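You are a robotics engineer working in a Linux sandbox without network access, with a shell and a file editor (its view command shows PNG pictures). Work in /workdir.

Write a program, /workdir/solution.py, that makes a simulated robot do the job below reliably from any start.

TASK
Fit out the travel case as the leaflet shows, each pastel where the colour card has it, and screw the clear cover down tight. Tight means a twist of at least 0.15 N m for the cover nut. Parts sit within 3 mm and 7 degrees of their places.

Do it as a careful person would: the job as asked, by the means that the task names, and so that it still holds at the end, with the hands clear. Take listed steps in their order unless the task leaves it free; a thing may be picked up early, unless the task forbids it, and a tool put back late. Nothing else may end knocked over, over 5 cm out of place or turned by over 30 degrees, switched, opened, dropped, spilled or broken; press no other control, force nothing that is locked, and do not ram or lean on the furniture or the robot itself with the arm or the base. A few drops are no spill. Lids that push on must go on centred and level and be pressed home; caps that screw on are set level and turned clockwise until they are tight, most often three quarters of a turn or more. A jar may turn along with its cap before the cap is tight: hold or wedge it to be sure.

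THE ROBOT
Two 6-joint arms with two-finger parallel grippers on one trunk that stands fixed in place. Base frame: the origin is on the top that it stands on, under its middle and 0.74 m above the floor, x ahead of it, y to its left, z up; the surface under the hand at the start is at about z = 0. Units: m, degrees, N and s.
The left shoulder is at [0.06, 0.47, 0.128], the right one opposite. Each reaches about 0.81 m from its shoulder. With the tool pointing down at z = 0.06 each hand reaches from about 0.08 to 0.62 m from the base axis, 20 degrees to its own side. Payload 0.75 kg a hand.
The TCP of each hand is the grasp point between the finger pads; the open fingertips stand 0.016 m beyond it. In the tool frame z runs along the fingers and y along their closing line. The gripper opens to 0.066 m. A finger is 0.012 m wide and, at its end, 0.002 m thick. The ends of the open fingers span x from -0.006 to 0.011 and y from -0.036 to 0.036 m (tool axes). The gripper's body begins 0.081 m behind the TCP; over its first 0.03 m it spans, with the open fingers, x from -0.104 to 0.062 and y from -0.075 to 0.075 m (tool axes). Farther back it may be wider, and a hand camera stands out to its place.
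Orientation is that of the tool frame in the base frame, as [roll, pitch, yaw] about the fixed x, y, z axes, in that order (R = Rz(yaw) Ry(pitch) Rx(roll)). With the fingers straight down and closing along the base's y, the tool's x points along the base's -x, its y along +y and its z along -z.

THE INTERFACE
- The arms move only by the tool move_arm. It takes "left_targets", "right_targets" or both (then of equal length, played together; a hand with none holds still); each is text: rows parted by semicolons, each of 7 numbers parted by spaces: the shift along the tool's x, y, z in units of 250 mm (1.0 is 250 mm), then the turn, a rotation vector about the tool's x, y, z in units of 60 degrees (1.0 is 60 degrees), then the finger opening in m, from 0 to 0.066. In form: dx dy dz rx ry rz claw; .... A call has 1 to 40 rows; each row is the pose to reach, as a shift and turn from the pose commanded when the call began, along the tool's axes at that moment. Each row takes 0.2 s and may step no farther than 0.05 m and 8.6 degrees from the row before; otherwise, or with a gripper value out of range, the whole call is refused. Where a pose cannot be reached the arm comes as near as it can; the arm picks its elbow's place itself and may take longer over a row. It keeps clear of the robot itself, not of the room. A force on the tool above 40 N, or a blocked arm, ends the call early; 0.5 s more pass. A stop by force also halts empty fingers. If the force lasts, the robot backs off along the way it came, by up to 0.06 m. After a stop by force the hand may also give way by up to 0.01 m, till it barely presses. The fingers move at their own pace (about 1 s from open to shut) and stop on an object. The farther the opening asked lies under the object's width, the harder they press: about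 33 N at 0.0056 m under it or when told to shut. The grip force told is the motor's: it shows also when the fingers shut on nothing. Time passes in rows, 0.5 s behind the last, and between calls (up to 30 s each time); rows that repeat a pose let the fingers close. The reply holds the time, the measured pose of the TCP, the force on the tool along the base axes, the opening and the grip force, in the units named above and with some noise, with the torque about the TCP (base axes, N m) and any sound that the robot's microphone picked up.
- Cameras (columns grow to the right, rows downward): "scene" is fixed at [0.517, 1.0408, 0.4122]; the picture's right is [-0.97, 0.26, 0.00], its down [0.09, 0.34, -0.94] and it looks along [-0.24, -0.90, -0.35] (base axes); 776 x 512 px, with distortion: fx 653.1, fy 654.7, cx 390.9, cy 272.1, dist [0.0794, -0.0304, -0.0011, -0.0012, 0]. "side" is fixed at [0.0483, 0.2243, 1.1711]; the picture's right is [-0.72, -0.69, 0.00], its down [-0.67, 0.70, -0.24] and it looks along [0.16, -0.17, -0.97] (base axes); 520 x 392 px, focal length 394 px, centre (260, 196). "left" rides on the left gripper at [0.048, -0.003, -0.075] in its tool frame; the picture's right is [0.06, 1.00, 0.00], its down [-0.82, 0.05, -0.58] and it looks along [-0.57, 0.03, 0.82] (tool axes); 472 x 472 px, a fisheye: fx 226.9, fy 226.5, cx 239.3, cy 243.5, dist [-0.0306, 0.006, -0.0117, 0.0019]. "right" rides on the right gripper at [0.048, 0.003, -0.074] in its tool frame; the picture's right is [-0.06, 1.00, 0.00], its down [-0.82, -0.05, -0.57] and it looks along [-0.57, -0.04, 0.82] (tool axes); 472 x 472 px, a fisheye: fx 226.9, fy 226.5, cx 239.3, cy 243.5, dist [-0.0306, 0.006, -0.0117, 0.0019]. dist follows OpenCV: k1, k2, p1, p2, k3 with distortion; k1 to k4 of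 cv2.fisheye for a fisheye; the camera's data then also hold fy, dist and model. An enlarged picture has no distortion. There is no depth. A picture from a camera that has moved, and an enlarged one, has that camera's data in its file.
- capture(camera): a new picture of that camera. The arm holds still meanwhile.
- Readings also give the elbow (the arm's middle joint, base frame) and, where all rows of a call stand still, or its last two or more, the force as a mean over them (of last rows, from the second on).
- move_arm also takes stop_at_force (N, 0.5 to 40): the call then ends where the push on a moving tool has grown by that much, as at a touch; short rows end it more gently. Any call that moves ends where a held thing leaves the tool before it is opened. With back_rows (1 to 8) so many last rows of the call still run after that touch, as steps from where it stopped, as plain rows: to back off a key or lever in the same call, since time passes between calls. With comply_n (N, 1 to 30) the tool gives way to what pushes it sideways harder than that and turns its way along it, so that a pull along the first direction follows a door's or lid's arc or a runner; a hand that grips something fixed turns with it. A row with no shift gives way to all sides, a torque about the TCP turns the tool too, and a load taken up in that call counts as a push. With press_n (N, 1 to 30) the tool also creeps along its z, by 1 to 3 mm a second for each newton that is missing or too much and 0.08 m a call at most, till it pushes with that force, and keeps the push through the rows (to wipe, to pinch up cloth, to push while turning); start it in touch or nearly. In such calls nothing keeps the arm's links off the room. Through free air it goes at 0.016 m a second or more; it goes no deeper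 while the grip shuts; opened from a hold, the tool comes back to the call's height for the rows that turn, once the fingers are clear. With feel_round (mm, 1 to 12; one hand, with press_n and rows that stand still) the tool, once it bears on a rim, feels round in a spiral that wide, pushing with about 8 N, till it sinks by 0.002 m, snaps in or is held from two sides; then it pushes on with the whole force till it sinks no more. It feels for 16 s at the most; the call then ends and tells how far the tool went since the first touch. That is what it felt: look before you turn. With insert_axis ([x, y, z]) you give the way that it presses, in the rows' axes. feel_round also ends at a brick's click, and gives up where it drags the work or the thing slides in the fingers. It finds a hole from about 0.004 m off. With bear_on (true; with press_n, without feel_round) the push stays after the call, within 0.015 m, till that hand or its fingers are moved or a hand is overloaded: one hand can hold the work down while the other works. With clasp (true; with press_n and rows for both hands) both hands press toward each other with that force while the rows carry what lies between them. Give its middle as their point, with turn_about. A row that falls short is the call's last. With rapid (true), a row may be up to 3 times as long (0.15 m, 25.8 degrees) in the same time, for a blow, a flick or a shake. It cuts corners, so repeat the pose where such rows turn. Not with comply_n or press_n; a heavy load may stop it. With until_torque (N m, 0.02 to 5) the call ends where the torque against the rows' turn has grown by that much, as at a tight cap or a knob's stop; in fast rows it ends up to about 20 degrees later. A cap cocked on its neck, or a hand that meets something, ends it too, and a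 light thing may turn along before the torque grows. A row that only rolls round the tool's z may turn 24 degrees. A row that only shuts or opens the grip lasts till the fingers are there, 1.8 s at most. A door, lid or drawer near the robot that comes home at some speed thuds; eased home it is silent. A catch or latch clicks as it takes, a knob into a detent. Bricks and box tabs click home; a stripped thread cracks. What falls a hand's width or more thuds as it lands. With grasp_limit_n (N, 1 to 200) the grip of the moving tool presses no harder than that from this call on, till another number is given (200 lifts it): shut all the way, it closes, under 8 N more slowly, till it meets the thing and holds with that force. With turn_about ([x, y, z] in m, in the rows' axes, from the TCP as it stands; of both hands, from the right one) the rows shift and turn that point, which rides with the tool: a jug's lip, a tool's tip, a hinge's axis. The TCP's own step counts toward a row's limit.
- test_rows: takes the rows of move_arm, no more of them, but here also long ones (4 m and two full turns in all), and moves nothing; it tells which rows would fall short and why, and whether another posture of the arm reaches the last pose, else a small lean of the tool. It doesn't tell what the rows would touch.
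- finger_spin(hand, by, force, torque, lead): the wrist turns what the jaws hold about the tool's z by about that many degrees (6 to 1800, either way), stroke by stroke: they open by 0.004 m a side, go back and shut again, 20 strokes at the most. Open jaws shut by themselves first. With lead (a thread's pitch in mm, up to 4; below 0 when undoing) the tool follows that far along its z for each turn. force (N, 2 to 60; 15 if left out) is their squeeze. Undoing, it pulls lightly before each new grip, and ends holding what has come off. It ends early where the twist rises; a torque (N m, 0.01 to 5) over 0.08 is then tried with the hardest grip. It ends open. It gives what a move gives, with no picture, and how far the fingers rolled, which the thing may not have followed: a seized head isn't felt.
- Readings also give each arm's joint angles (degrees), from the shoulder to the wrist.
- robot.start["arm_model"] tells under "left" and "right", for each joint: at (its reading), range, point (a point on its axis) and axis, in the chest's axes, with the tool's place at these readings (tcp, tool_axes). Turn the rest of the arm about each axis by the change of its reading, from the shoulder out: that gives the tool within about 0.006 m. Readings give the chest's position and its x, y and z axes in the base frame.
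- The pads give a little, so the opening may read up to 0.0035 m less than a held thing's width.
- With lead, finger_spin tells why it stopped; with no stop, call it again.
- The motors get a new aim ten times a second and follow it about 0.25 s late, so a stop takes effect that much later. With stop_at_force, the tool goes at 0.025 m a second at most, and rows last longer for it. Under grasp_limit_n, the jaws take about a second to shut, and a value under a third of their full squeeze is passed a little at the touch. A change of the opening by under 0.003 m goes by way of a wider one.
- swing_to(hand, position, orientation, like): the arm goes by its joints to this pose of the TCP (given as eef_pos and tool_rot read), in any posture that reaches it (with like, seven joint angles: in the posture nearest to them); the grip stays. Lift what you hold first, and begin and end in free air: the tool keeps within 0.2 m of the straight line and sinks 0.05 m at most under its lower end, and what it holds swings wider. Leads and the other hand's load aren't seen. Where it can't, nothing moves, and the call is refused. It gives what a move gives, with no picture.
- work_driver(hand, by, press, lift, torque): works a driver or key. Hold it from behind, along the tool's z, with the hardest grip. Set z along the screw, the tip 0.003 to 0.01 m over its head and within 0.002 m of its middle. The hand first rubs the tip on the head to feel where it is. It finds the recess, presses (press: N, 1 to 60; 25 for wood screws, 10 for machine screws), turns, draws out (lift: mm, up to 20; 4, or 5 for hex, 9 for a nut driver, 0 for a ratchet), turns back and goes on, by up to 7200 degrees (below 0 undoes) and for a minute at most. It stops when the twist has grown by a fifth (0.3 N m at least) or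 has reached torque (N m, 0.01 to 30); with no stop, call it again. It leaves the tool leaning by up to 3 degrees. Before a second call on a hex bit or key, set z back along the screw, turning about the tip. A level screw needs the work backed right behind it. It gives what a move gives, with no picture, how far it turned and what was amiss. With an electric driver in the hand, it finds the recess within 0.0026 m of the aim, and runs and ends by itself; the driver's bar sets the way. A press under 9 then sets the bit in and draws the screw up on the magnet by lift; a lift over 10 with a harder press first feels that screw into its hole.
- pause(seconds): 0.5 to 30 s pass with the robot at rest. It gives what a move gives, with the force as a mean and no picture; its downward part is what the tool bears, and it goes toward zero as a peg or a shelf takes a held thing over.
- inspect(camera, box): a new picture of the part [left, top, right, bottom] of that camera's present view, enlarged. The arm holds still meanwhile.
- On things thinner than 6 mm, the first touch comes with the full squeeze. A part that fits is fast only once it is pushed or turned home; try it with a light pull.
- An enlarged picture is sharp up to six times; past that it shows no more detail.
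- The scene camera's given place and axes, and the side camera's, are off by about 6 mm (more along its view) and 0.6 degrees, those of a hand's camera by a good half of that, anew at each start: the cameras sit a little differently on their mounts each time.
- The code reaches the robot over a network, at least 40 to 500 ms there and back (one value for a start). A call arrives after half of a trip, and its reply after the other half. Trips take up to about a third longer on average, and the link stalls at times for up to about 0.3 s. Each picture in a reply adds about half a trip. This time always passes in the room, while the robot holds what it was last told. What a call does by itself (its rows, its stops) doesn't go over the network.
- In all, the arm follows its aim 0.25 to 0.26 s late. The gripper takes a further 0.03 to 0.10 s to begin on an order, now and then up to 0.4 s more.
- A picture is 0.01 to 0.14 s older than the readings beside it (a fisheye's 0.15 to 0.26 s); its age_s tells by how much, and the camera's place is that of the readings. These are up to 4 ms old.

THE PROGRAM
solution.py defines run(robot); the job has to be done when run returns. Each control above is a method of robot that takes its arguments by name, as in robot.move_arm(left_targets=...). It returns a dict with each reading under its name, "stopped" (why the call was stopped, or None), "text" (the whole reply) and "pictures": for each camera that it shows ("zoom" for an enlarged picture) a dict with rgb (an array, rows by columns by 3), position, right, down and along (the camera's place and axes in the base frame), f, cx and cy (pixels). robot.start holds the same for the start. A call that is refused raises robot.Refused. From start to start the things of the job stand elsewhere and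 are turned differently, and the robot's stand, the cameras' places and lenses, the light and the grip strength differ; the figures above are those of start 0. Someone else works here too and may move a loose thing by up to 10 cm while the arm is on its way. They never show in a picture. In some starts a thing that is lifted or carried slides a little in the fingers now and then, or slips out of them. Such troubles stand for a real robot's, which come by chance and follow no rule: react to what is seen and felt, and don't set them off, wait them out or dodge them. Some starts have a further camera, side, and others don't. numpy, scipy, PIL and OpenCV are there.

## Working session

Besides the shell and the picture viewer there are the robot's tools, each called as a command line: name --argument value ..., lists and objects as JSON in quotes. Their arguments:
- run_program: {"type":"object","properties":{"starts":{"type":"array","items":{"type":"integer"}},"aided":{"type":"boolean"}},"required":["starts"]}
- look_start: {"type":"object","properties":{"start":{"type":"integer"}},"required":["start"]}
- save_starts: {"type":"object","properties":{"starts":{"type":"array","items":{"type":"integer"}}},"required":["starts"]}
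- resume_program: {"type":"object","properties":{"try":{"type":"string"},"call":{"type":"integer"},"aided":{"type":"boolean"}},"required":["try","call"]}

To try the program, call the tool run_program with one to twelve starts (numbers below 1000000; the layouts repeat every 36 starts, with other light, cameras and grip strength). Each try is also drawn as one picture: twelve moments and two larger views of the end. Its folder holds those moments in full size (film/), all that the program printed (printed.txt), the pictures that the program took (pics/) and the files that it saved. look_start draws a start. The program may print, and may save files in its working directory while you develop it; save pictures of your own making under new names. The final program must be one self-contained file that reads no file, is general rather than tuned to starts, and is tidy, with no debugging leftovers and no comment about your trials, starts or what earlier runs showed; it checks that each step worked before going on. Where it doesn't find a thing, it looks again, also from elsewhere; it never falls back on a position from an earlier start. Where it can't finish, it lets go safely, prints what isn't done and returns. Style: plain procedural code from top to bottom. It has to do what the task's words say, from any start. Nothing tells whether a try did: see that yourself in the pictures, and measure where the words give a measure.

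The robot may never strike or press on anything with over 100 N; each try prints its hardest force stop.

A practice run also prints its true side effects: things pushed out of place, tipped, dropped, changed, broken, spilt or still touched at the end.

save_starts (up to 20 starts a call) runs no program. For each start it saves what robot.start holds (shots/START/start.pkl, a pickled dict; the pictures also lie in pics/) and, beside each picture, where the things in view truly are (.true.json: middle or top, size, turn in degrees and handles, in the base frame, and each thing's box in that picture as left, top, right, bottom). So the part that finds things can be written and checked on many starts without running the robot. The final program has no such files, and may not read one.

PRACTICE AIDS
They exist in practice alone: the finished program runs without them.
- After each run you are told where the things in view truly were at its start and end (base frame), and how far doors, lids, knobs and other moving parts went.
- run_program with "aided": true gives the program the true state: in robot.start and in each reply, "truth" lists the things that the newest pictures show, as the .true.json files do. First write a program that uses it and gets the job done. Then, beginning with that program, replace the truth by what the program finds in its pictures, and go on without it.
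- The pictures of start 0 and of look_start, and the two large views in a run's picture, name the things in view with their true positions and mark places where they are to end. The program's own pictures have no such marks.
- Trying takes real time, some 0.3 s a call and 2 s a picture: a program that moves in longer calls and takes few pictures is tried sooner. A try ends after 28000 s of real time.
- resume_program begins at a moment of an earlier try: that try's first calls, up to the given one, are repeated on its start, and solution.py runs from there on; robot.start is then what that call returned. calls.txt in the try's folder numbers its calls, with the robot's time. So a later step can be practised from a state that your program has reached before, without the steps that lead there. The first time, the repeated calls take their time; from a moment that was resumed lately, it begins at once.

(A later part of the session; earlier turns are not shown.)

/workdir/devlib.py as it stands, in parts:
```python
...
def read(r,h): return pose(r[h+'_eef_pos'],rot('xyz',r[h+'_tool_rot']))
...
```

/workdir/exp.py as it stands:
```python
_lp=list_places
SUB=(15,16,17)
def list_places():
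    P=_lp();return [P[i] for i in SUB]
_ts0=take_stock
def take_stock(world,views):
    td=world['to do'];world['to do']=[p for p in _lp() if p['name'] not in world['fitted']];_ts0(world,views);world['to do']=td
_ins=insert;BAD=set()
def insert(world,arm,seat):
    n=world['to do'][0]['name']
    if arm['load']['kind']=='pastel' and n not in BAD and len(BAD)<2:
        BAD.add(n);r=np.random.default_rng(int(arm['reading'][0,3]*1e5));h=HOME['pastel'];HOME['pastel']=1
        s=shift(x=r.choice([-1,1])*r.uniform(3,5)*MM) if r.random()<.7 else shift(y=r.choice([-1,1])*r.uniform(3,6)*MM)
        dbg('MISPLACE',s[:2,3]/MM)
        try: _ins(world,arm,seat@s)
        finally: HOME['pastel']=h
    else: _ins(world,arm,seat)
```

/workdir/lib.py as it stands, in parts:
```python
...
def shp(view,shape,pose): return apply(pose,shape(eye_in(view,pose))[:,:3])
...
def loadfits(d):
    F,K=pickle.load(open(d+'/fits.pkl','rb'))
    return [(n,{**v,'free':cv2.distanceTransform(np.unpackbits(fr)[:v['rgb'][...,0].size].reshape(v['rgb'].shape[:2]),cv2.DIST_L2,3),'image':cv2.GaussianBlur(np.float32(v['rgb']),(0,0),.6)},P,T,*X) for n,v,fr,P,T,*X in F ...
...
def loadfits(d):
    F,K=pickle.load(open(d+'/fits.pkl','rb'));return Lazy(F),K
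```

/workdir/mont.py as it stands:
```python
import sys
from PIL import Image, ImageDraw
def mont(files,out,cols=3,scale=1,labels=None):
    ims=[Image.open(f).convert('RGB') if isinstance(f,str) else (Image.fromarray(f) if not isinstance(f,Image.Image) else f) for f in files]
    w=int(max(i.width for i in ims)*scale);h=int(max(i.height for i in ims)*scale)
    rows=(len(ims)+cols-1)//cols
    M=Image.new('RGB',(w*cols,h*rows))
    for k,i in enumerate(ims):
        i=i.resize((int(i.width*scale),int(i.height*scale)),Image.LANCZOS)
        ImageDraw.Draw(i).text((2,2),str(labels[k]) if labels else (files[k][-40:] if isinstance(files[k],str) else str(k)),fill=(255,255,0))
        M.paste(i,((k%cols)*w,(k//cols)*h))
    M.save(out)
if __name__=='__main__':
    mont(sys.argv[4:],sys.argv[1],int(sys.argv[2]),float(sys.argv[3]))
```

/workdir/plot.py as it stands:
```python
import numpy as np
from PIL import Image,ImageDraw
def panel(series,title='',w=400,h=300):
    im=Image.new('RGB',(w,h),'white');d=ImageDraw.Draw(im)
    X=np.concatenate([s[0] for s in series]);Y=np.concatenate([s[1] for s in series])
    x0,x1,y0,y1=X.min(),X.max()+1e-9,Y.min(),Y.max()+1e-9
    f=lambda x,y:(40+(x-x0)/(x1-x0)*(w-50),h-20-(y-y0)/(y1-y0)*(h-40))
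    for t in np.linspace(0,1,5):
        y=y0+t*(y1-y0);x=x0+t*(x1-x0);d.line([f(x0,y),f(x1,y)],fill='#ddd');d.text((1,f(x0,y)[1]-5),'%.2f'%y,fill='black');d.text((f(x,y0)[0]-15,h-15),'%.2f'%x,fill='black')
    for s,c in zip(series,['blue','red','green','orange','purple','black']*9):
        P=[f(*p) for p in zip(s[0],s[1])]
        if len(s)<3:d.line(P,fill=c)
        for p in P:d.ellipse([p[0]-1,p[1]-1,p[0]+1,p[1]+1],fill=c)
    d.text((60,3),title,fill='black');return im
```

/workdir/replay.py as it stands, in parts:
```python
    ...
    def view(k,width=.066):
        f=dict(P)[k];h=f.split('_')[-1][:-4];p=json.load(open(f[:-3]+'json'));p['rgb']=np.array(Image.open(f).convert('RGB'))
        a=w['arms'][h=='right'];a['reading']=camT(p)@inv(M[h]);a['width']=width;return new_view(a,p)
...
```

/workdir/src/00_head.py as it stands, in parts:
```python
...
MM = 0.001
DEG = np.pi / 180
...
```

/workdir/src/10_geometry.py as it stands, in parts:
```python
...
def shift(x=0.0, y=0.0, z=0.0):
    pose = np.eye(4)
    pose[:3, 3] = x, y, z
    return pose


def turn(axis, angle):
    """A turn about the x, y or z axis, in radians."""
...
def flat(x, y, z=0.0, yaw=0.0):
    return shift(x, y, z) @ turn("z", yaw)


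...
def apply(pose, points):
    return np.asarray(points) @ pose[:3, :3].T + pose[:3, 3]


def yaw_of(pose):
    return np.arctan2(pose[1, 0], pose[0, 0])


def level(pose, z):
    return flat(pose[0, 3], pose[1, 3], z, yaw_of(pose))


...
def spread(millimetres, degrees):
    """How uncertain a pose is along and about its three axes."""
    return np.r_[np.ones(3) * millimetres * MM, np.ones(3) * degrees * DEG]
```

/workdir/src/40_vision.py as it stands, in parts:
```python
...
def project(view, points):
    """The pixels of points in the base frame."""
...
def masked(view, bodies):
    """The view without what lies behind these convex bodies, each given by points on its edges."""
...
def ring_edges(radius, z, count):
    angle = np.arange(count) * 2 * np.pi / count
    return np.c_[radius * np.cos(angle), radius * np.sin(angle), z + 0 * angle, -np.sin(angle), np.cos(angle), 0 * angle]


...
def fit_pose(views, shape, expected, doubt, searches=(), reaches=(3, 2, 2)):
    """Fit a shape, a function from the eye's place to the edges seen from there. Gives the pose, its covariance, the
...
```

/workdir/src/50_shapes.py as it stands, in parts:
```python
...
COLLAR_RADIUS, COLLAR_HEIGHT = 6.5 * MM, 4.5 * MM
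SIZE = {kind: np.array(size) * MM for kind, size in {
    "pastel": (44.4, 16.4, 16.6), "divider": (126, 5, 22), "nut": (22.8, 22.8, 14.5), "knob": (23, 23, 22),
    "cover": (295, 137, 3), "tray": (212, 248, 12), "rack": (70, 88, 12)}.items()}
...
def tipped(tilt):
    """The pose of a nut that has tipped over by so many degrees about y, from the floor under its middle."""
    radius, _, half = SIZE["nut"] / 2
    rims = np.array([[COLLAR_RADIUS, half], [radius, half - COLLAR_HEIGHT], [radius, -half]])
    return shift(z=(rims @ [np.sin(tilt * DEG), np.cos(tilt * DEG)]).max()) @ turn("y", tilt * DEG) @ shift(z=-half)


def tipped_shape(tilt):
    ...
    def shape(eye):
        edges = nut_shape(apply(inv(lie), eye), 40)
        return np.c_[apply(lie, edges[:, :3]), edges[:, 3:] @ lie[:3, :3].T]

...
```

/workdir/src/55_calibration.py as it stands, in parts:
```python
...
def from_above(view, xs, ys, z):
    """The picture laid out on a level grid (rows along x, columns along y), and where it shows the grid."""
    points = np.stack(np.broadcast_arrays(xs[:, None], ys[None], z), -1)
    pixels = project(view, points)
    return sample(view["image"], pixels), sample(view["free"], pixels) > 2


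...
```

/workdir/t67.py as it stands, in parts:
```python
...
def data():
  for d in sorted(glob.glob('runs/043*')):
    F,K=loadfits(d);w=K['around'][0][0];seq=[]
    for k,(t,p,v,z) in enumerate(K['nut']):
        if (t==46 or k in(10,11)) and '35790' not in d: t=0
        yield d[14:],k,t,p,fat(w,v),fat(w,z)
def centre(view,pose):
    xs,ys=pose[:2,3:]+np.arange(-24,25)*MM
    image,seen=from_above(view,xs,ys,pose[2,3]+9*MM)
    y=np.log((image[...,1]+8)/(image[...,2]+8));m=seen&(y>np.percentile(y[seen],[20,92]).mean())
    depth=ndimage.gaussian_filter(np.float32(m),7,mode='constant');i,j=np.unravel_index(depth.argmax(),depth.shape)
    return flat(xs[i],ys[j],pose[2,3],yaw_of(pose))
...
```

View /workdir/o.png

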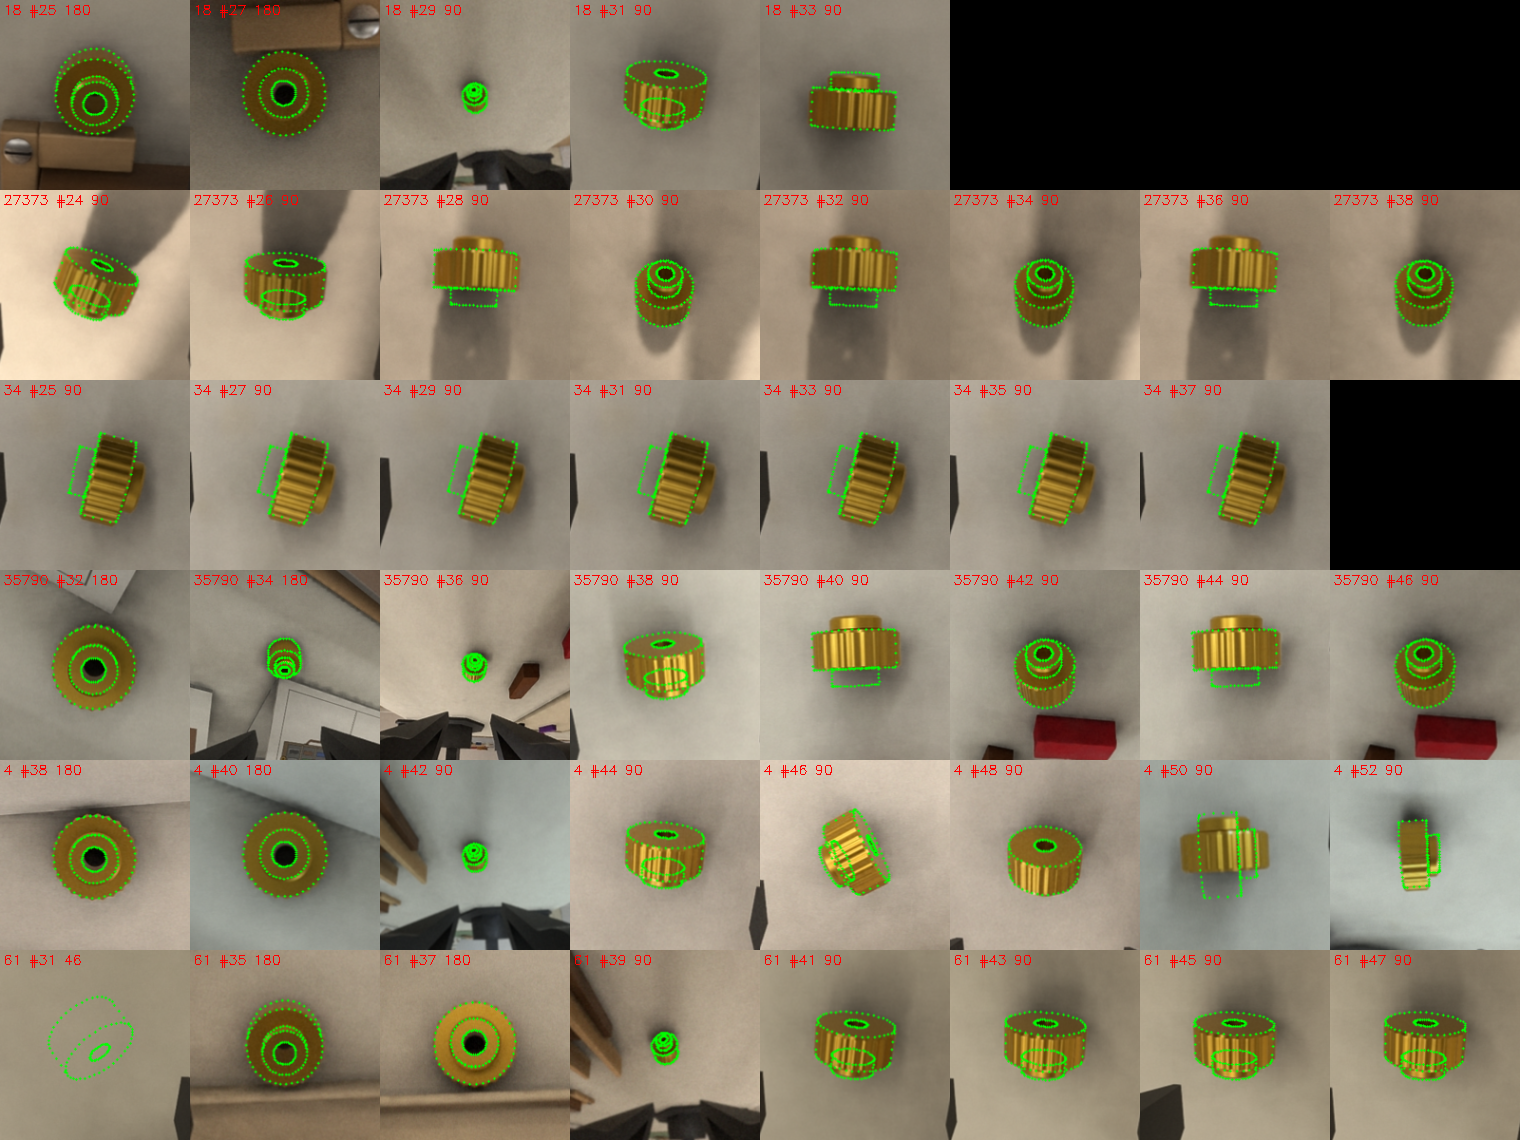

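```bash
cd /workdir && cat src/40_vision.py; sed -n 1,140p src/60_find.py
```

```text
# ---------------------------------------------------------------- fitting known shapes to pictures
# A view is a picture with its lens, its camera pose and, as "free", each pixel's distance from what hides the scene.
# Edges are rows of a point and its direction. Boxes are rows of x, x, y, y, z, z and a number for the material.

def project(view, points):
    """The pixels of points in the base frame."""
    x, y, z = np.moveaxis(apply(inv(view["camera"]), points), -1, 0)
    if view.get("model") == "fisheye":
        radius = np.hypot(x, y) + 1e-12
        angle = np.minimum(np.arctan2(radius, z), 1.45)
        scale = angle * np.polyval([*view["dist"][::-1], 1], angle ** 2) / radius
    else:
        scale = 1 / np.maximum(z, 1e-3)
    return np.stack([view["f"] * x * scale + view["cx"], view.get("fy", view["f"]) * y * scale + view["cy"]], -1) - 0.5


def sample(image, pixels, method=cv2.INTER_LINEAR):
    grid = np.float32(pixels).reshape(len(pixels), -1, 2)
    return cv2.remap(image, grid, None, method).reshape(pixels.shape[:-1] + image.shape[2:])


def masked(view, bodies):
    """The view without what lies behind these convex bodies, each given by points on its edges."""
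    free = np.uint8(view["free"] > 0)
    for points in bodies:
        pixels = project(view, points)
        cv2.fillConvexPoly(free, cv2.convexHull(np.int32(np.clip(pixels, -2e4, 2e4).round())), 0)
    return {**view, "free": cv2.distanceTransform(free, cv2.DIST_L2, 3)}


def line_edges(start, end, count):
    along = np.subtract(end, start)
    points = start + along * ((np.arange(count) + 0.5) / count)[:, None]
    return np.c_[points, np.tile(along / norm(along), (count, 1))]


def ring_edges(radius, z, count):
    angle = np.arange(count) * 2 * np.pi / count
    return np.c_[radius * np.cos(angle), radius * np.sin(angle), z + 0 * angle, -np.sin(angle), np.cos(angle), 0 * angle]


def box_edges(boxes, step, least=1):
    """The ridges of a body built of boxes, and the seams between its materials, lifted just off the surface."""
    low, high, material = boxes[:, 0:6:2], boxes[:, 1:6:2], boxes[:, 6]
    found = []
    for box, axis, first, second in itertools.product(boxes[material > 0], range(3), (0, 1), (0, 1)):
        start, end = (box[np.roll([side, first, second], axis) + [0, 2, 4]] for side in (0, 1))
        edges = line_edges(start, end, max(least, round(norm(end - start) / step)))
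        around = np.roll([[0, 1, 1], [0, 1, -1], [0, -1, -1], [0, -1, 1]], axis, 1) * 1e-6
        probes = edges[:, None, None, :3] + around[:, None]
        inside = ((probes > low) & (probes < high)).all(3)
        solid = inside.any(2)
        kinds = np.ma.array(material[inside.argmax(2)], mask=~solid)
        keep = (solid.sum(1) == 1) | (solid.sum(1) < 4) & np.ma.filled(kinds.min(1) != kinds.max(1), False)
        edges[:, :3] += ~solid @ around
        found.append(edges[keep])
    return np.concatenate(found)


def unhidden(edges, boxes, eye, pose=np.eye(4)):
    """The edges that no box hides from the eye. The pose is that of their frame in the boxes' frame."""
    points = apply(pose, edges[:, None, :3])
    ray = apply(pose, eye) - points + 1e-12
    near, far = (boxes[:, 0:6:2] - points) / ray, (boxes[:, 1:6:2] - points) / ray
    enter, leave = np.minimum(near, far).max(2), np.maximum(near, far).min(2)
    return edges[~((enter < leave) & (leave > 0) & (enter < 1)).any(1)]


def eye_in(view, pose):
    return (inv(pose) @ view["camera"])[:3, 3]


def edge_profiles(view, edges, pose, reach):
    """For each edge point in sight, the colour gradient across the edge at every half pixel within reach, and
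    how far the edge moves across itself as the pose changes."""
    pixels = project(view, apply(pose, edges[:, :3]))
    seen = sample(view["free"], pixels) > 2.5 if len(edges) else np.zeros(0, bool)
    if seen.sum() < 6:
        return np.zeros((0, 4 * reach + 1, 3)), np.zeros((0, 6))
    points, along, pixels = edges[seen, :3], edges[seen, 3:], pixels[seen]
    moved = (project(view, apply(pose, points[:, None] + 1e-5 * np.eye(3))) - pixels[:, None]) / 1e-5
    tangent = np.einsum("nk,nkj->nj", along, moved)
    tangent /= norm(tangent, axis=1)[:, None] + 1e-9
    normal = tangent[:, ::-1] * [-1, 1]
    by_shift = np.einsum("nkj,nj->nk", moved, normal)
    across = pixels[:, None] + normal[:, None] * np.arange(-reach - 0.5, reach + 0.6, 0.5)[:, None]
    colours = sum(sample(view["image"], across + side * tangent[:, None], cv2.INTER_CUBIC) for side in (-1.2, 0, 1.2)) / 3
    gradient = (colours[:, 2:] - colours[:, :-2]) * (sample(view["free"], across)[:, 1:-1, None] > 1.5)
    return gradient, np.c_[by_shift, np.cross(points, by_shift)]


def search_pose(views, shape, pose, doubt, reach):
    """The pose, within about the doubt, that lays most edges of the shape on edges of the pictures."""
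    profiles = [edge_profiles(view, shape(eye_in(view, pose)), pose, reach) for view in views]
    gradient, jacobian = (np.concatenate(part) for part in zip(*profiles))
    if not len(gradient):
        return pose
    skip = len(gradient) // 500 + 1
    strength, jacobian = norm(gradient[::skip], axis=2), jacobian[::skip] * doubt * 2
    strength = np.sqrt(strength + 4)
    strength -= strength.mean(1)[:, None]
    random = np.random.default_rng(0)
    stiffness = jacobian.T @ jacobian / len(jacobian)
    best = np.zeros((1, 6))
    for width in np.geomspace(1.5 * reach, 1, 6):
        scatter = inv(np.eye(6) + stiffness / width ** 2 * 3)
        tries = np.r_[best, best[random.integers(len(best), size=1200)] + random.multivariate_normal(np.zeros(6), scatter, 1200)]
        smooth = np.pad(ndimage.gaussian_filter1d(strength, width / 3, axis=1, mode="constant"), ((0, 0), (1, 1)))
        index = np.clip(np.rint(tries @ jacobian.T).astype(int) + 2 * reach + 1, 0, 4 * reach + 2)
        score = smooth[np.arange(len(smooth)), index].mean(1) - 0.01 * (tries ** 2).sum(1)
        best = tries[np.argsort(-score)[:40]]
    return pose @ twist(best[0] * doubt)


def fit_pose(views, shape, expected, doubt, searches=(), reaches=(3, 2, 2)):
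    """Fit a shape, a function from the eye's place to the edges seen from there. Gives the pose, its covariance, the
    number of edge points in sight and the share of them that the pictures confirm."""
    pose = expected
    for reach in searches:
        pose = search_pose(views, shape, pose, doubt, reach)
    shapes = [shape(eye_in(view, pose)) for view in views]
    for reach in reaches:
        profiles = [edge_profiles(view, edges, pose, reach) for view, edges in zip(views, shapes)]
        gradient, jacobian = (np.concatenate(part) for part in zip(*profiles))
        strength = norm(gradient, axis=2)
        before, here, after = strength[:, :-2], strength[:, 1:-1], strength[:, 2:]
        places = np.arange(-reach + 0.5, reach, 0.5)
        peaks = here * (here > before) * (here >= after)
        pick = np.arange(len(peaks)), (peaks * np.exp(-(places / reach) ** 2)).argmax(1)
        offset = (places + 0.25 * (before - after) / np.minimum(before - 2 * here + after, -1e-6))[pick]
        trust = np.clip((peaks[pick] - 1.5) / 8, 0, 1)
        offset = np.where(trust > 0, offset, reach)
        strayed, step = untwist(inv(expected) @ pose), np.zeros(6)
        for _ in range(6):
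            weight = trust / (1 + ((offset - jacobian @ step) / (reach / 4)) ** 2)
            covariance = inv(jacobian.T @ (jacobian * weight[:, None]) + np.diag(doubt ** -2))
            step = covariance @ (jacobian.T @ (weight * offset) - strayed / doubt ** 2)
        pose = pose @ twist(step)
    confirmed = (abs(offset - jacobian @ step) < 0.7) * np.minimum(4 * trust, 1)
    return {"pose": pose, "covariance": covariance, "count": len(offset), "share": confirmed.sum() / max(len(offset), 1)}
# ---------------------------------------------------------------- finding the things

CELL = 2 * MM
TABLE_X, TABLE_Y = np.arange(-0.07, 0.7, CELL), np.arange(-0.575, 0.69, CELL)
CARD, LEAFLET = (0.303, 0.216), (0.426, 0.303)
CARD_FIELDS = [(up, across) for across in (102, 34, -34, -102) for up in (66, 108, 150)]
KNOB_TINT, NUT_TINT = (0.55, 0.42, 0.33), (1, 0.85, 0.3)
PASTEL_TINTS = {"red": (0.93, 0.27, 0.32), "orange": (1.07, 0.64, 0.32), "yellow": (1.1, 1.01, 0.3), "blue": (0.27, 0.43, 0.94),
                "purple": (0.55, 0.34, 0.8), "pink": (1.06, 0.73, 0.91), "brown": (0.56, 0.37, 0.27), "green": (0.39, 0.72, 0.33),
                "teal": (0.26, 0.79, 0.84), "black": (0.24, 0.23, 0.25), "grey": (0.7, 0.71, 0.77), "white": (1.1, 1.12, 1.14)}
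DARK_LETTERED = ("orange", "yellow", "pink", "white")


def grid(xs, ys, z=0.0):
    return np.stack(np.broadcast_arrays(xs[:, None], ys[None], z), -1)


def edge_map(views, z):
    """The edges that the views show at this height over the table, as products xx, 2 xy and yy of a capped gradient."""
    total, weights = 0, 1e-3
    for view in views:
        image, seen = from_above(view, TABLE_X, TABLE_Y, z)
        along_x, along_y = np.gradient(np.log(image + 40), axis=(0, 1))
        xx, xy, yy = ((a * b).sum(2) for a, b in ((along_x, along_x), (along_x, along_y), (along_y, along_y)))
        eye = view["camera"][:3, 3]
        weight = seen * (eye[2] / ((TABLE_X[:, None] - eye[0]) ** 2 + (TABLE_Y - eye[1]) ** 2 + eye[2] ** 2)) ** 4
        total, weights = total + np.dstack([xx, 2 * xy, yy]) * (weight / (xx + yy + 0.028 ** 2))[..., None], weights + weight
    return np.float32(total / weights[..., None])


def edge_along(edges, start, end):
    """For each cell of an edge map, how well an edge runs along the line between these offsets from it."""
    points = line_edges(start, end, 100)
    span = int(max(norm(start), norm(end)) / CELL) + 2
    x, y = (np.maximum(1 - abs(points[:, [axis]] / CELL - np.arange(-span, span + 1)), 0) for axis in (0, 1))
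    cos, sin = points[0, 3:5]
    return cv2.filter2D(edges @ np.float32([sin * sin - 0.3, -sin * cos, cos * cos - 0.3]), -1, np.float32(x.T @ y / 70))


def outline(kind):
    """The lines around a thing's top, which is a rectangle or else a circle."""
    x, y, _ = SIZE[kind] / 2
    rectangle = np.array([[x, y, 0], [0, y, 0], [-x, y, 0], [-x, -y, 0], [0, -y, 0], [x, -y, 0]])
    corners = ring_edges(1.04 * x, 0, 8)[:, :3] if x == y else rectangle
    return np.stack([corners, np.roll(corners, 1, 0)], 1)


def matches(edges, usable, lines, degrees, most):
    """The poses, at any of these turns, at which all the lines lie on edges, with their scores and the best first."""
    scores = np.array([np.mean([np.log(np.maximum(edge_along(edges, *line), 0) + 0.1) for line in apply(turn("z", yaw * DEG), lines)], 0)
                       for yaw in degrees])
    best = np.exp(scores.max(0)) * usable
    rows, columns = np.nonzero((best == ndimage.maximum_filter(best, 11)) & (best > 0.2))
    order = np.argsort(-best[rows, columns])[:most]
    return [(best[i, j], flat(TABLE_X[i], TABLE_Y[j], 0, degrees[scores[:, i, j].argmax()] * DEG))
            for i, j in zip(rows[order], columns[order])]


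def nearest_views(views, pose, count):
    """The nearest views that show all around the pose."""
    points = apply(pose, ring_edges(15 * MM, 10 * MM, 8)[:, :3])
    showing = [view for view in views if (sample(view["free"], project(view, points)) > 2).all()]
    return sorted(showing, key=lambda view: norm(eye_in(view, pose)))[:count]


def tint(view, pose, kind):
    """The colour of a thing's top as a share of that of the table around it."""
    length, width, height = SIZE[kind]
    top = ring_edges(1, height, 16)[:, :3] * [0.33 * length, 0.28 * width, 1]
    rings = [ring_edges(1, 0, 40)[:, :3] * (SIZE[kind] / 2 + gap) for gap in (0.022, 0.03, 0.04)]
    around = project(view, apply(pose, np.concatenate(rings)))
    ground = sample(view["image"], around)[sample(view["free"], around) > 2]
    return np.median(sample(view["image"], project(view, apply(pose, top))), 0) / np.percentile(ground, 65, axis=0)


def contrast(view, pose, kind):
    """How well the outline of a thing's top parts one even colour from others, from -1 to 1."""
    points = np.concatenate([line_edges(*line, 8)[:, :3] for line in outline(kind)]) + SIZE[kind] * [0, 0, 1]
    rims = [apply(pose, points * (1 + [gap, gap, 0] / SIZE[kind])) for gap in (-4 * MM, 4 * MM)]
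    inner, outer = (np.log(sample(view["image"], project(view, rim)) + 10) for rim in rims)
    within, beyond = (norm(colours - np.median(inner, 0), axis=1) for colours in (inner, outer))
    return np.mean((beyond - within) / (beyond + within + 0.05))


def unlikeness(tints, colours):
    """How much each tint differs from each colour. Brightness counts less than hue, as the light may be patchy."""
    tints, colours = np.reshape(tints, (-1, 1, 3)), np.reshape(colours, (1, -1, 3))
    seen, known = (norm(values, axis=2, keepdims=True) for values in (tints, colours))
    return norm(np.dstack([tints / seen - colours / known, 0.4 * np.log(seen / known)]), axis=2)


def outside(pose, half, points):
    """How far points lie outside a box about this pose; negative within."""
    excess = abs(apply(inv(pose), points)) - half
    return norm(np.maximum(excess, 0), axis=-1) + np.minimum(excess.max(-1), 0)


def board_prints(views, pose, ups, acrosses):
    """What each view shows on a grid in the plane of a board, and where it shows that well."""
    points = apply(pose, grid(ups, acrosses))
    images, seen = [], []
    for view in views:
        pixels, ray = project(view, points), view["camera"][:3, 3] - points
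        images.append(sample(view["image"], pixels))
        seen.append((sample(view["free"], pixels) > 3) & (ray @ pose[:3, 2] > 0.5 * norm(ray, axis=2)))
    return np.array(images), np.float32(seen)


def find_board(views, y, width, height):
    """The leaning board near y, as the plane on which the views agree about the print. Its pose is at the middle of
    its foot, with x up the board and z out of its face."""
    step = 3 * MM

    def plane(values):
        return flat(values[0] / 100, y, 0, values[1] * 5 * DEG) @ turn("y", -60 * DEG)

    def agreement(values, blur, reach):
        images, seen = board_prints(views, plane(values), np.arange(0.02, height, step), np.arange(-reach, reach, step))
        fine, coarse = (ndimage.gaussian_filter(np.log(images[..., 2] + 20) * seen, (0, size, size))
                        / (ndimage.gaussian_filter(seen, (0, size, size)) + 1e-6) for size in (blur, 3 * blur))
        detail = (fine - coarse) * seen
        return detail.sum(0) ** 2 - (detail ** 2).sum(0), (detail ** 2).sum(0), seen.sum(0)

    def cost(values, blur):
        shared, energy, count = agreement(values, blur, 0.45 * width)
        return -shared.sum() / ((energy * (count - 1)).sum() + 1e-6)

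    views = sorted(views, key=lambda view: abs(view["camera"][1, 3] - y) + 0.3 * abs(view["camera"][1, 2]))[:5]
    values = min(itertools.product(np.arange(44, 66, 1.5), range(-4, 5, 2)), key=lambda values: cost(values, 2))
    for blur in (2, 0.7):
        simplex = values + np.eye(3, 2) * blur / 2
        values = minimize(cost, values, (blur,), "Nelder-Mead", options={"initial_simplex": simplex, "xatol": 0.05, "fatol": 1}).x
    shared, _, count = agreement(values, 0.7, width)
    printed = np.clip(np.maximum(shared / (count * (count - 1) + 1e-6), 0).mean(0), 0, 0.003)
    window = np.convolve(np.ones(round((width - 0.02) / step)), np.ones(5))
    dbg("board", values, cost(values, 0.7))  #D
    return plane(values) @ shift(y=np.convolve(printed, window, "same").argmax() * step - width)


def sharpness(views, edges, pose):
```

```bash
cd /workdir && cat t67.py; grep -n "def dbg_fit" -A12 -r dev*.py build.sh 2>/dev/null | head -40; cat build.sh
```

```text
from lib import *
rng=np.random.default_rng(0)
def data():
  for d in sorted(glob.glob('runs/043*')):
    F,K=loadfits(d);w=K['around'][0][0];seq=[]
    for k,(t,p,v,z) in enumerate(K['nut']):
        if (t==46 or k in(10,11)) and '35790' not in d: t=0
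        yield d[14:],k,t,p,fat(w,v),fat(w,z)
def centre(view,pose):
    xs,ys=pose[:2,3:]+np.arange(-24,25)*MM
    image,seen=from_above(view,xs,ys,pose[2,3]+9*MM)
    y=np.log((image[...,1]+8)/(image[...,2]+8));m=seen&(y>np.percentile(y[seen],[20,92]).mean())
    depth=ndimage.gaussian_filter(np.float32(m),7,mode='constant');i,j=np.unravel_index(depth.argmax(),depth.shape)
    return flat(xs[i],ys[j],pose[2,3],yaw_of(pose))
H=[(0,0),(180,0),*itertools.product((46,90),range(0,360,20))]
if __name__=='__main__':
  R=[]
  for s,k,t,p,v,z in data():
    t0=time.time();c=centre(v,p@flat(*rng.normal(0,.003,2),0,rng.uniform(0,6.3)));r=[]
    for tilt,yaw in H:
        f=fit_pose([v],tipped_shape(tilt),c@turn('z',yaw*DEG),spread([2,2,.7],[.3,.3,6]),(5,))
        g=fit_pose([z],tipped_shape(tilt),f['pose'],spread([1,1,.7],[.5,.5,3]),(6,),(5,3,2))
        r.append((tilt,f['share'],g['share'],yaw_of(inv(p)@g['pose'])/DEG,apart(p,g['pose'])*1e3))
    r=np.array(r);ok=(r[:,0]==t)&((t%180==0)|(abs(r[:,3])<20))
    print(s,k,t,'%.1fs'%(time.time()-t0),*['| %.2f %.2f (%d)'%(x[ok].max(initial=0),x[~ok].max(),r[~ok][x[~ok].argmax(),0]) for x in (r[:,1],r[:,2])])
dev.py:8:def dbg_fit(name,views,shape,fit,expected):
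dev.py-9-    dbg('fit#%d'%len(FITS),name,fit['count'],round(fit['share'],2),untwist(inv(expected)@fit['pose'])*U)
dev.py-10-    v=views[-1]
dev.py-11-    FITS.append((name,{k:x for k,x in v.items() if k in('rgb','f','fy','cx','cy','dist','model','camera','tool')},np.packbits(v['free']>0),apply(fit['pose'],shape(eye_in(v,fit['pose']))[:,:3]).astype(np.float32),fit['pose'],expected))
dev.py-12-class Spy:
dev.py-13-    def __init__(s,r): s.r=r;s.start=r.start;s.Refused=r.Refused;LOG.append(('start',{},r.start))
dev.py-14-    def __getattr__(s,n):
dev.py-15-        def f(**k):
dev.py-16-            try: x=getattr(s.r,n)(**k)
dev.py-17-            except s.Refused as e: LOG.append((n,k,str(e)));dbg('REFUSED',n,e);raise
dev.py-18-            LOG.append((n,k,{a:b for a,b in x.items() if a!='pictures'}))
dev.py-19-            if x.get('stopped'): dbg('STOPPED',x['stopped'])
dev.py-20-            for a in x:
#!/bin/bash
# build.sh dev [exp.py] | final
cd /workdir
join(){ for f in "$@"; do cat $f; echo; echo; done; }
if [ "$1" = final ]; then join src/*.py | grep -v '#D$' | python3 -c "import sys;print(sys.stdin.read().rstrip())" > solution.py
else (join src/*.py $2; cat dev.py) > solution.py; fi
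python3 -c "import ast;ast.parse(open('/workdir/solution.py').read())" && wc -l solution.py
```

```bash
cd /workdir && grep -n "def from_above" -A12 src/*.py | cut -d- -f2- | cut -c1-170; grep -n "def look_closely" -A14 src/*.py | cut -c1-190; cat > t71.py <<'E'
from lib import *
import lib,t67
def small(z,k):
    rgb=cv2.resize(z['rgb'],None,fx=k,fy=k,interpolation=cv2.INTER_AREA)
    return {**z,'f':z['f']*k,'fy':z.get('fy',z['f'])*k,'cx':z['cx']*k,'cy':z['cy']*k,'rgb':rgb,'image':cv2.GaussianBlur(np.float32(rgb),(0,0),.9),'free':cv2.resize(z['free'],None,fx=k,fy=k)*k}
D=[]
def slim(v): return {k:(x>0 if k=='free' else x) for k,x in v.items() if k in('rgb','f','fy','cx','cy','camera','free','model','dist')}
for s,k,t,p,v,z in t67.data():
    if t==0: p=t67.centre(v,p)
    D.append((s+' %d'%k,t,slim(small(z,.55)),p))
for d in sorted(glob.glob('runs/044*')):
    F,K=loadfits(d);c=0
    for i in range(len(F)):
        if F.F[i][0][:4]!='lie ': continue
        n,v,P,pose,ex=F[i];c+=n[4]!='0'
        if c>9 or (d[14:]=='34' and c>2) or (d[14:]=='27373' and c>6): break
        D.append((d[14:]+'#%d'%i,int(n.split()[1]),slim(v),pose))
pickle.dump(D,open('lie.pkl','wb'));print(len(D),[(n,v['rgb'].shape[0],v.get('model')) for n,t,v,p in D[-55:]])
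E
python3 t71.py
```

```text
src/55_calibration.py:35:def from_above(view, xs, ys, z):
36-    """The picture laid out on a level grid (rows along x, columns along y), and where it shows the grid."""
37-    points = np.stack(np.broadcast_arrays(xs[:, None], ys[None], z), -1)
38-    pixels = project(view, points)
39-    return sample(view["image"], pixels), sample(view["free"], pixels) > 2
40-
41-
42-def calibrate_mount(arm, views):
43-    """Find where the camera sits on the hand, from the outline of the open fingers."""
44-    view = {**views[0], "image": np.mean([view["image"] for view in views], 0), "camera": arm["mount"], "free": views[0]["field"]}
45-    fit = fit_pose([masked(view, [])], lambda eye: finger_edges(view["opening"]), np.eye(4), spread(4, 0.4), (30, 8))
46-    arm["mount"] = inv(fit["pose"]) @ arm["mount"]
47-
src/55_calibration.py:25:def look_closely(view, point, radius):
src/55_calibration.py-26-    """An enlarged view of what lies within the radius of a point, while the arm still stands as for the view."""
src/55_calibration.py-27-    arm, size = view["arm"], len(view["rgb"])
src/55_calibration.py-28-    half = int(np.clip(view["f"] * radius / norm(point - view["camera"][:3, 3]), 30, 150))
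src/55_calibration.py-29-    x, y = (int(value) for value in np.clip(project(view, point), half, size - 1 - half))
src/55_calibration.py-30-    picture = arm["robot"].inspect(camera=arm["name"], box=[x - half, y - half, x + half, y + half])["pictures"]["zoom"]
src/55_calibration.py-31-    wide, narrow = (Rotation.from_matrix(np.c_[shot["right"], shot["down"], shot["along"]]) for shot in (view, picture))
src/55_calibration.py-32-    return new_view(arm, picture, twist([0, 0, 0, *(wide.inv() * narrow).as_rotvec()]))
src/55_calibration.py-33-
src/55_calibration.py-34-
src/55_calibration.py-35-def from_above(view, xs, ys, z):
src/55_calibration.py-36-    """The picture laid out on a level grid (rows along x, columns along y), and where it shows the grid."""
src/55_calibration.py-37-    points = np.stack(np.broadcast_arrays(xs[:, None], ys[None], z), -1)
src/55_calibration.py-38-    pixels = project(view, points)
src/55_calibration.py-39-    return sample(view["image"], pixels), sample(view["free"], pixels) > 2
123 [('18#27', 472, None), ('18#29', 472, None), ('18#31', 472, None), ('18#33', 472, None), ('18#35', 472, None), ('18#37', 472, None), ('18#43', 472, None), ('18#45', 472, None), ('27373#22', 472, None), ('27373#24', 472, None), ('27373#26', 472, None), ('27373#28', 472, None), ('27373#30', 472, None), ('27373#32', 472, None), ('27373#34', 472, None), ('34#23', 472, None), ('34#25', 472, None), ('34#27', 472, None), ('35790#22', 472, None), ('35790#24', 472, None), ('35790#30', 472, None), ('35790#32', 472, None), ('35790#34', 472, None), ('35790#36', 472, None), ('35790#38', 472, None), ('35790#40', 472, None), ('35790#42', 472, None), ('35790#44', 472, None), ('35790#46', 472, None), ('35790#48', 472, None), ('4#25', 472, None), ('4#27', 472, None), ('4#30', 472, None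), ('4#36', 472, None), ('4#38', 472, None), ('4#40', 472, None), ('4#42', 472, None), ('4#44', 472, None), ('4#46', 472, None), ('4#48', 472, None), ('4#50', 472, None), ('4#52', 472, None), ('4#54', 472, None), ('61#23', 472, None), ('61#25', 472, None), ('61#31', 472, None), ('61#33', 472, None), ('61#35', 472, None), ('61#37', 472, None), ('61#39', 472, None), ('61#41', 472, None), ('61#43', 472, None), ('61#45', 472, None), ('61#47', 472, None), ('61#49', 472, None)]
```

```bash
cd /workdir && cat > t72.py <<'E'
from lib import *
rng=np.random.default_rng(1)
D=pickle.load(open('lie.pkl','rb'))
def fatv(v): return {**v,'free':cv2.distanceTransform(np.uint8(v['free']),cv2.DIST_L2,3),'image':cv2.GaussianBlur(np.float32(v['rgb']),(0,0),.6)}
def cands(view,guess):
    yellow=np.log((view['image'][...,1]+8)/(view['image'][...,2]+8))
    brass=np.tanh(8*(yellow-np.median(yellow)-.4))*(view['free']>0)
    xs,ys=guess[:2,3:]+np.arange(-30,31)*MM
    depth=ndimage.gaussian_filter(from_above({**view,'image':brass},xs,ys,guess[2,3]+9*MM)[0],7,mode='constant',cval=-1)
    i,j=np.unravel_index(depth.argmax(),depth.shape)
    out=[]
    for tilt,yaw in [(0,0),(180,0),*itertools.product((46,90),range(0,360,20))]:
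        f=fit_pose([view],tipped_shape(tilt),flat(xs[i],ys[j],guess[2,3],yaw_of(guess)+yaw*DEG),spread([2,2,.7],[.3,.3,8]),(10,))
        bodies=[apply(f['pose']@tipped(tilt),np.r_[ring_edges(r,a,24),ring_edges(r,b,24)][:,:3]) for r,a,b in((COLLAR_RADIUS,0,COLLAR_HEIGHT),(SIZE['nut'][0]/2,COLLAR_HEIGHT,SIZE['nut'][2]))]
        m=masked(view,bodies)['free']==0
        out.append((tilt,f['count'],f['share'],brass[m].sum(),(m&(view['free']>0)).sum(),f['pose']))
    return out
if __name__=='__main__':
    R=[];t0=time.time()
    for n,t,v,p in D[int(sys.argv[1])::2]:
        g=level(p,p[2,3])@turn('z',rng.uniform(0,6.3))@shift(.005)
        R.append((n,t,p,cands(fatv(v),g)))
    print(time.time()-t0);pickle.dump(R,open('lieR%s.pkl'%sys.argv[1],'wb'))
E
export OMP_NUM_THREADS=1; python3 t72.py 0 & python3 t72.py 1; wait
cat > t73.py <<'E'
from t72 import *
R={r[0]:r for k in '01' for r in pickle.load(open('lieR%s.pkl'%k,'rb'))};T=[]
for n,t,v,p in D:
    C=R[n][3];A=np.array([c[:5] for c in C],float);o=np.maximum(A[:,3],0)/max(A[:,3].max(),1);e=A[:,1]*(A[:,2]-.25);s=e*o**4
    b=s.argmax();yw=np.array([yaw_of(inv(C[b][5])@c[5])/DEG for c in C]);same=(A[:,0]==A[b,0])&((A[b,0]%180==0)|(abs(yw)<25))
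    dy=yaw_of(inv(p)@C[b][5])/DEG;m=s[~same].max()/s[b]
    if A[b,0]!=t or t%180 and abs(dy)>20 or m>.7:
        print(n,t,'->',A[b,0],round(dy),'share %.2f fill %.2f o %.2f rival %.2f (%d)'%(A[b,2],A[b,3]/A[b,4],o[b],m,A[~same][s[~same].argmax(),0]))
        im=v['rgb'].copy();P=shp(v,tipped_shape(A[b,0]),C[b][5])
        for u in project(v,P): cv2.circle(im,(int(u[0]),int(u[1])),1,(0,255,0),-1)
        im=cv2.getRectSubPix(im,(160,160),tuple(map(float,project(v,P).mean(0))));cv2.putText(im,n+' %d'%A[b,0],(3,14),0,.45,(255,0,0));T.append(im)
while len(T)%8: T.append(T[0]*0)
cv2.imwrite('o.png',np.vstack([np.hstack(T[i:i+8]) for i in range(0,len(T),8)])[...,::-1])
E
python3 t73.py
```

```text
72.5758581161499
72.6384015083313
18 2 90 -> 46.0 -10 share 0.33 fill 0.88 o 0.99 rival 0.89 (46)
18 6 90 -> 90.0 -179 share 0.65 fill 0.95 o 1.00 rival 0.32 (46)
27373 2 90 -> 46.0 3 share 0.31 fill 0.80 o 0.99 rival 0.90 (90)
27373 6 90 -> 90.0 -179 share 0.64 fill 0.94 o 1.00 rival 0.33 (46)
27373 13 90 -> 90.0 -180 share 0.59 fill 0.95 o 1.00 rival 0.59 (46)
34 6 90 -> 90.0 -179 share 0.64 fill 0.96 o 1.00 rival 0.31 (46)
34 13 90 -> 90.0 -180 share 0.55 fill 0.96 o 1.00 rival 0.56 (46)
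35790 2 90 -> 90.0 -170 share 0.38 fill 0.79 o 0.93 rival 0.59 (90)
35790 6 90 -> 90.0 180 share 0.66 fill 0.95 o 1.00 rival 0.39 (46)
4 2 90 -> 90.0 165 share 0.35 fill 0.83 o 0.94 rival 0.95 (180)
4 6 90 -> 90.0 -179 share 0.62 fill 0.96 o 1.00 rival 0.53 (46)
61 2 90 -> 46.0 -6 share 0.31 fill 0.76 o 1.00 rival 0.90 (90)
61 6 90 -> 90.0 178 share 0.56 fill 0.93 o 0.99 rival 0.40 (46)
27373#28 90 -> 90.0 180 share 0.49 fill 0.81 o 1.00 rival 0.10 (90)
27373#30 90 -> 90.0 -177 share 0.51 fill 0.88 o 0.99 rival 0.77 (0)
27373#32 90 -> 90.0 -180 share 0.49 fill 0.83 o 1.00 rival 0.13 (90)
27373#34 90 -> 90.0 -178 share 0.48 fill 0.90 o 1.00 rival 0.90 (0)
34#25 90 -> 90.0 180 share 0.55 fill 0.85 o 1.00 rival 0.16 (90)
34#27 90 -> 90.0 -180 share 0.53 fill 0.83 o 1.00 rival 0.19 (90)
35790#40 90 -> 90.0 180 share 0.50 fill 0.85 o 1.00 rival 0.15 (90)
35790#42 90 -> 90.0 179 share 0.62 fill 0.93 o 1.00 rival 0.50 (46)
35790#44 90 -> 90.0 180 share 0.51 fill 0.85 o 1.00 rival 0.16 (90)
35790#46 90 -> 90.0 -180 share 0.62 fill 0.94 o 1.00 rival 0.43 (46)
35790#48 90 -> 90.0 -180 share 0.50 fill 0.86 o 1.00 rival 0.14 (90)
4#50 90 -> 90.0 89 share 0.46 fill 0.83 o 1.00 rival 0.10 (90)
4#54 90 -> 90.0 -180 share 0.46 fill 0.82 o 1.00 rival 0.15 (90)
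61#31 46 -> 0.0 -51 share 0.03 fill -1.00 o 0.00 rival nan (180)/workdir/t73.py:6: RuntimeWarning: invalid value encountered in scalar divide
  dy=yaw_of(inv(p)@C[b][5])/DEG;m=s[~same].max()/s[b]
```

View /workdir/o.png

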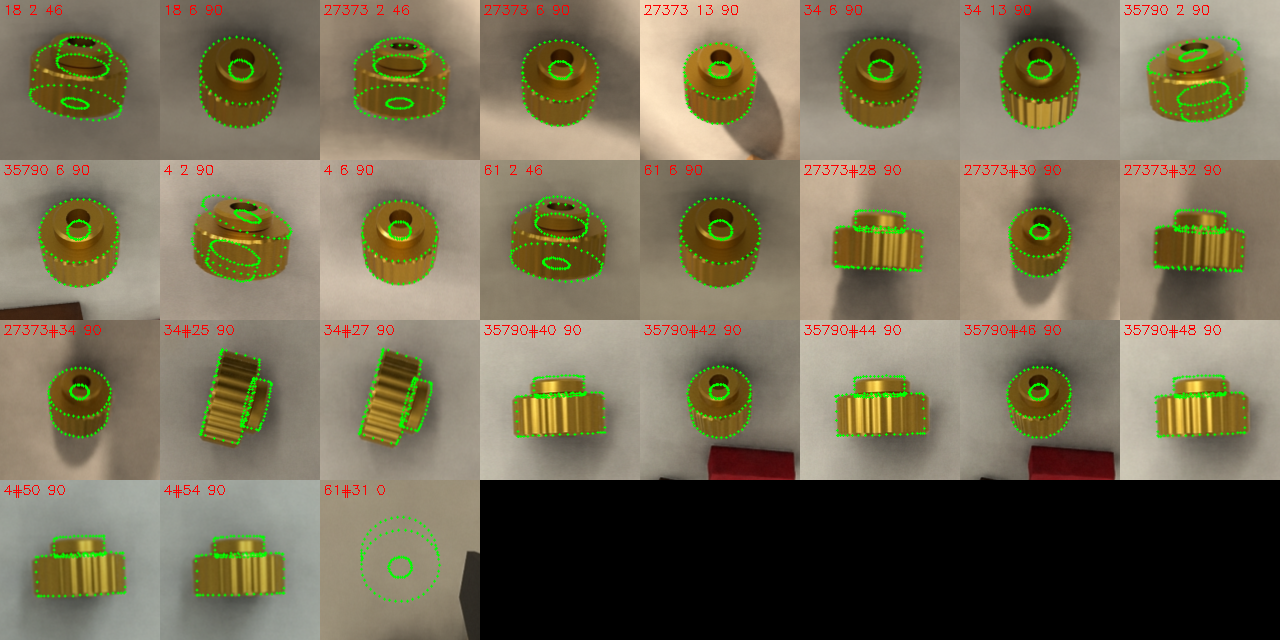

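```bash
cd /workdir && python3 - <<'E'
s=open('t72.py').read()
s=s.replace("""        f=fit_pose([view],tipped_shape(tilt),flat(xs[i],ys[j],guess[2,3],yaw_of(guess)+yaw*DEG),spread([2,2,.7],[.3,.3,8]),(10,))
""","""        x,_,z=apply(tipped(tilt),[0,0,9.5*MM]);c=np.array([xs[i],ys[j],guess[2,3]+9*MM]);ray=view['camera'][:3,3]-c;c=c+ray*(z-9*MM)/ray[2]
        f=fit_pose([view],tipped_shape(tilt),flat(*c,yaw_of(guess)+yaw*DEG)@shift(-x,0,-z),spread([2,2,.7],[.3,.3,8]),(10,))
""")
open('t72.py','w').write(s)
E
export OMP_NUM_THREADS=1; python3 t72.py 0 & python3 t72.py 1; wait;python3 t73.py
```

```text
70.541024684906
74.62110662460327
34 6 90 -> 90.0 2 share 0.60 fill 0.95 o 0.98 rival 0.75 (90)
27373#28 90 -> 90.0 180 share 0.42 fill 0.83 o 1.00 rival 0.26 (90)
27373#32 90 -> 90.0 177 share 0.45 fill 0.79 o 1.00 rival 0.27 (90)
34#25 90 -> 90.0 178 share 0.50 fill 0.82 o 1.00 rival 0.30 (90)
34#27 90 -> 90.0 179 share 0.46 fill 0.77 o 0.95 rival 0.36 (90)
35790#40 90 -> 90.0 -178 share 0.50 fill 0.84 o 1.00 rival 0.39 (90)
35790#44 90 -> 90.0 -178 share 0.53 fill 0.85 o 1.00 rival 0.24 (90)
35790#48 90 -> 90.0 -178 share 0.57 fill 0.85 o 1.00 rival 0.09 (90)
4#50 90 -> 90.0 89 share 0.47 fill 0.83 o 1.00 rival 0.25 (90)
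4#54 90 -> 90.0 -180 share 0.47 fill 0.82 o 1.00 rival 0.38 (90)
61#31 46 -> 0.0 -51 share 0.03 fill -1.00 o 0.00 rival nan (180)/workdir/t73.py:6: RuntimeWarning: invalid value encountered in scalar divide
  dy=yaw_of(inv(p)@C[b][5])/DEG;m=s[~same].max()/s[b]
```

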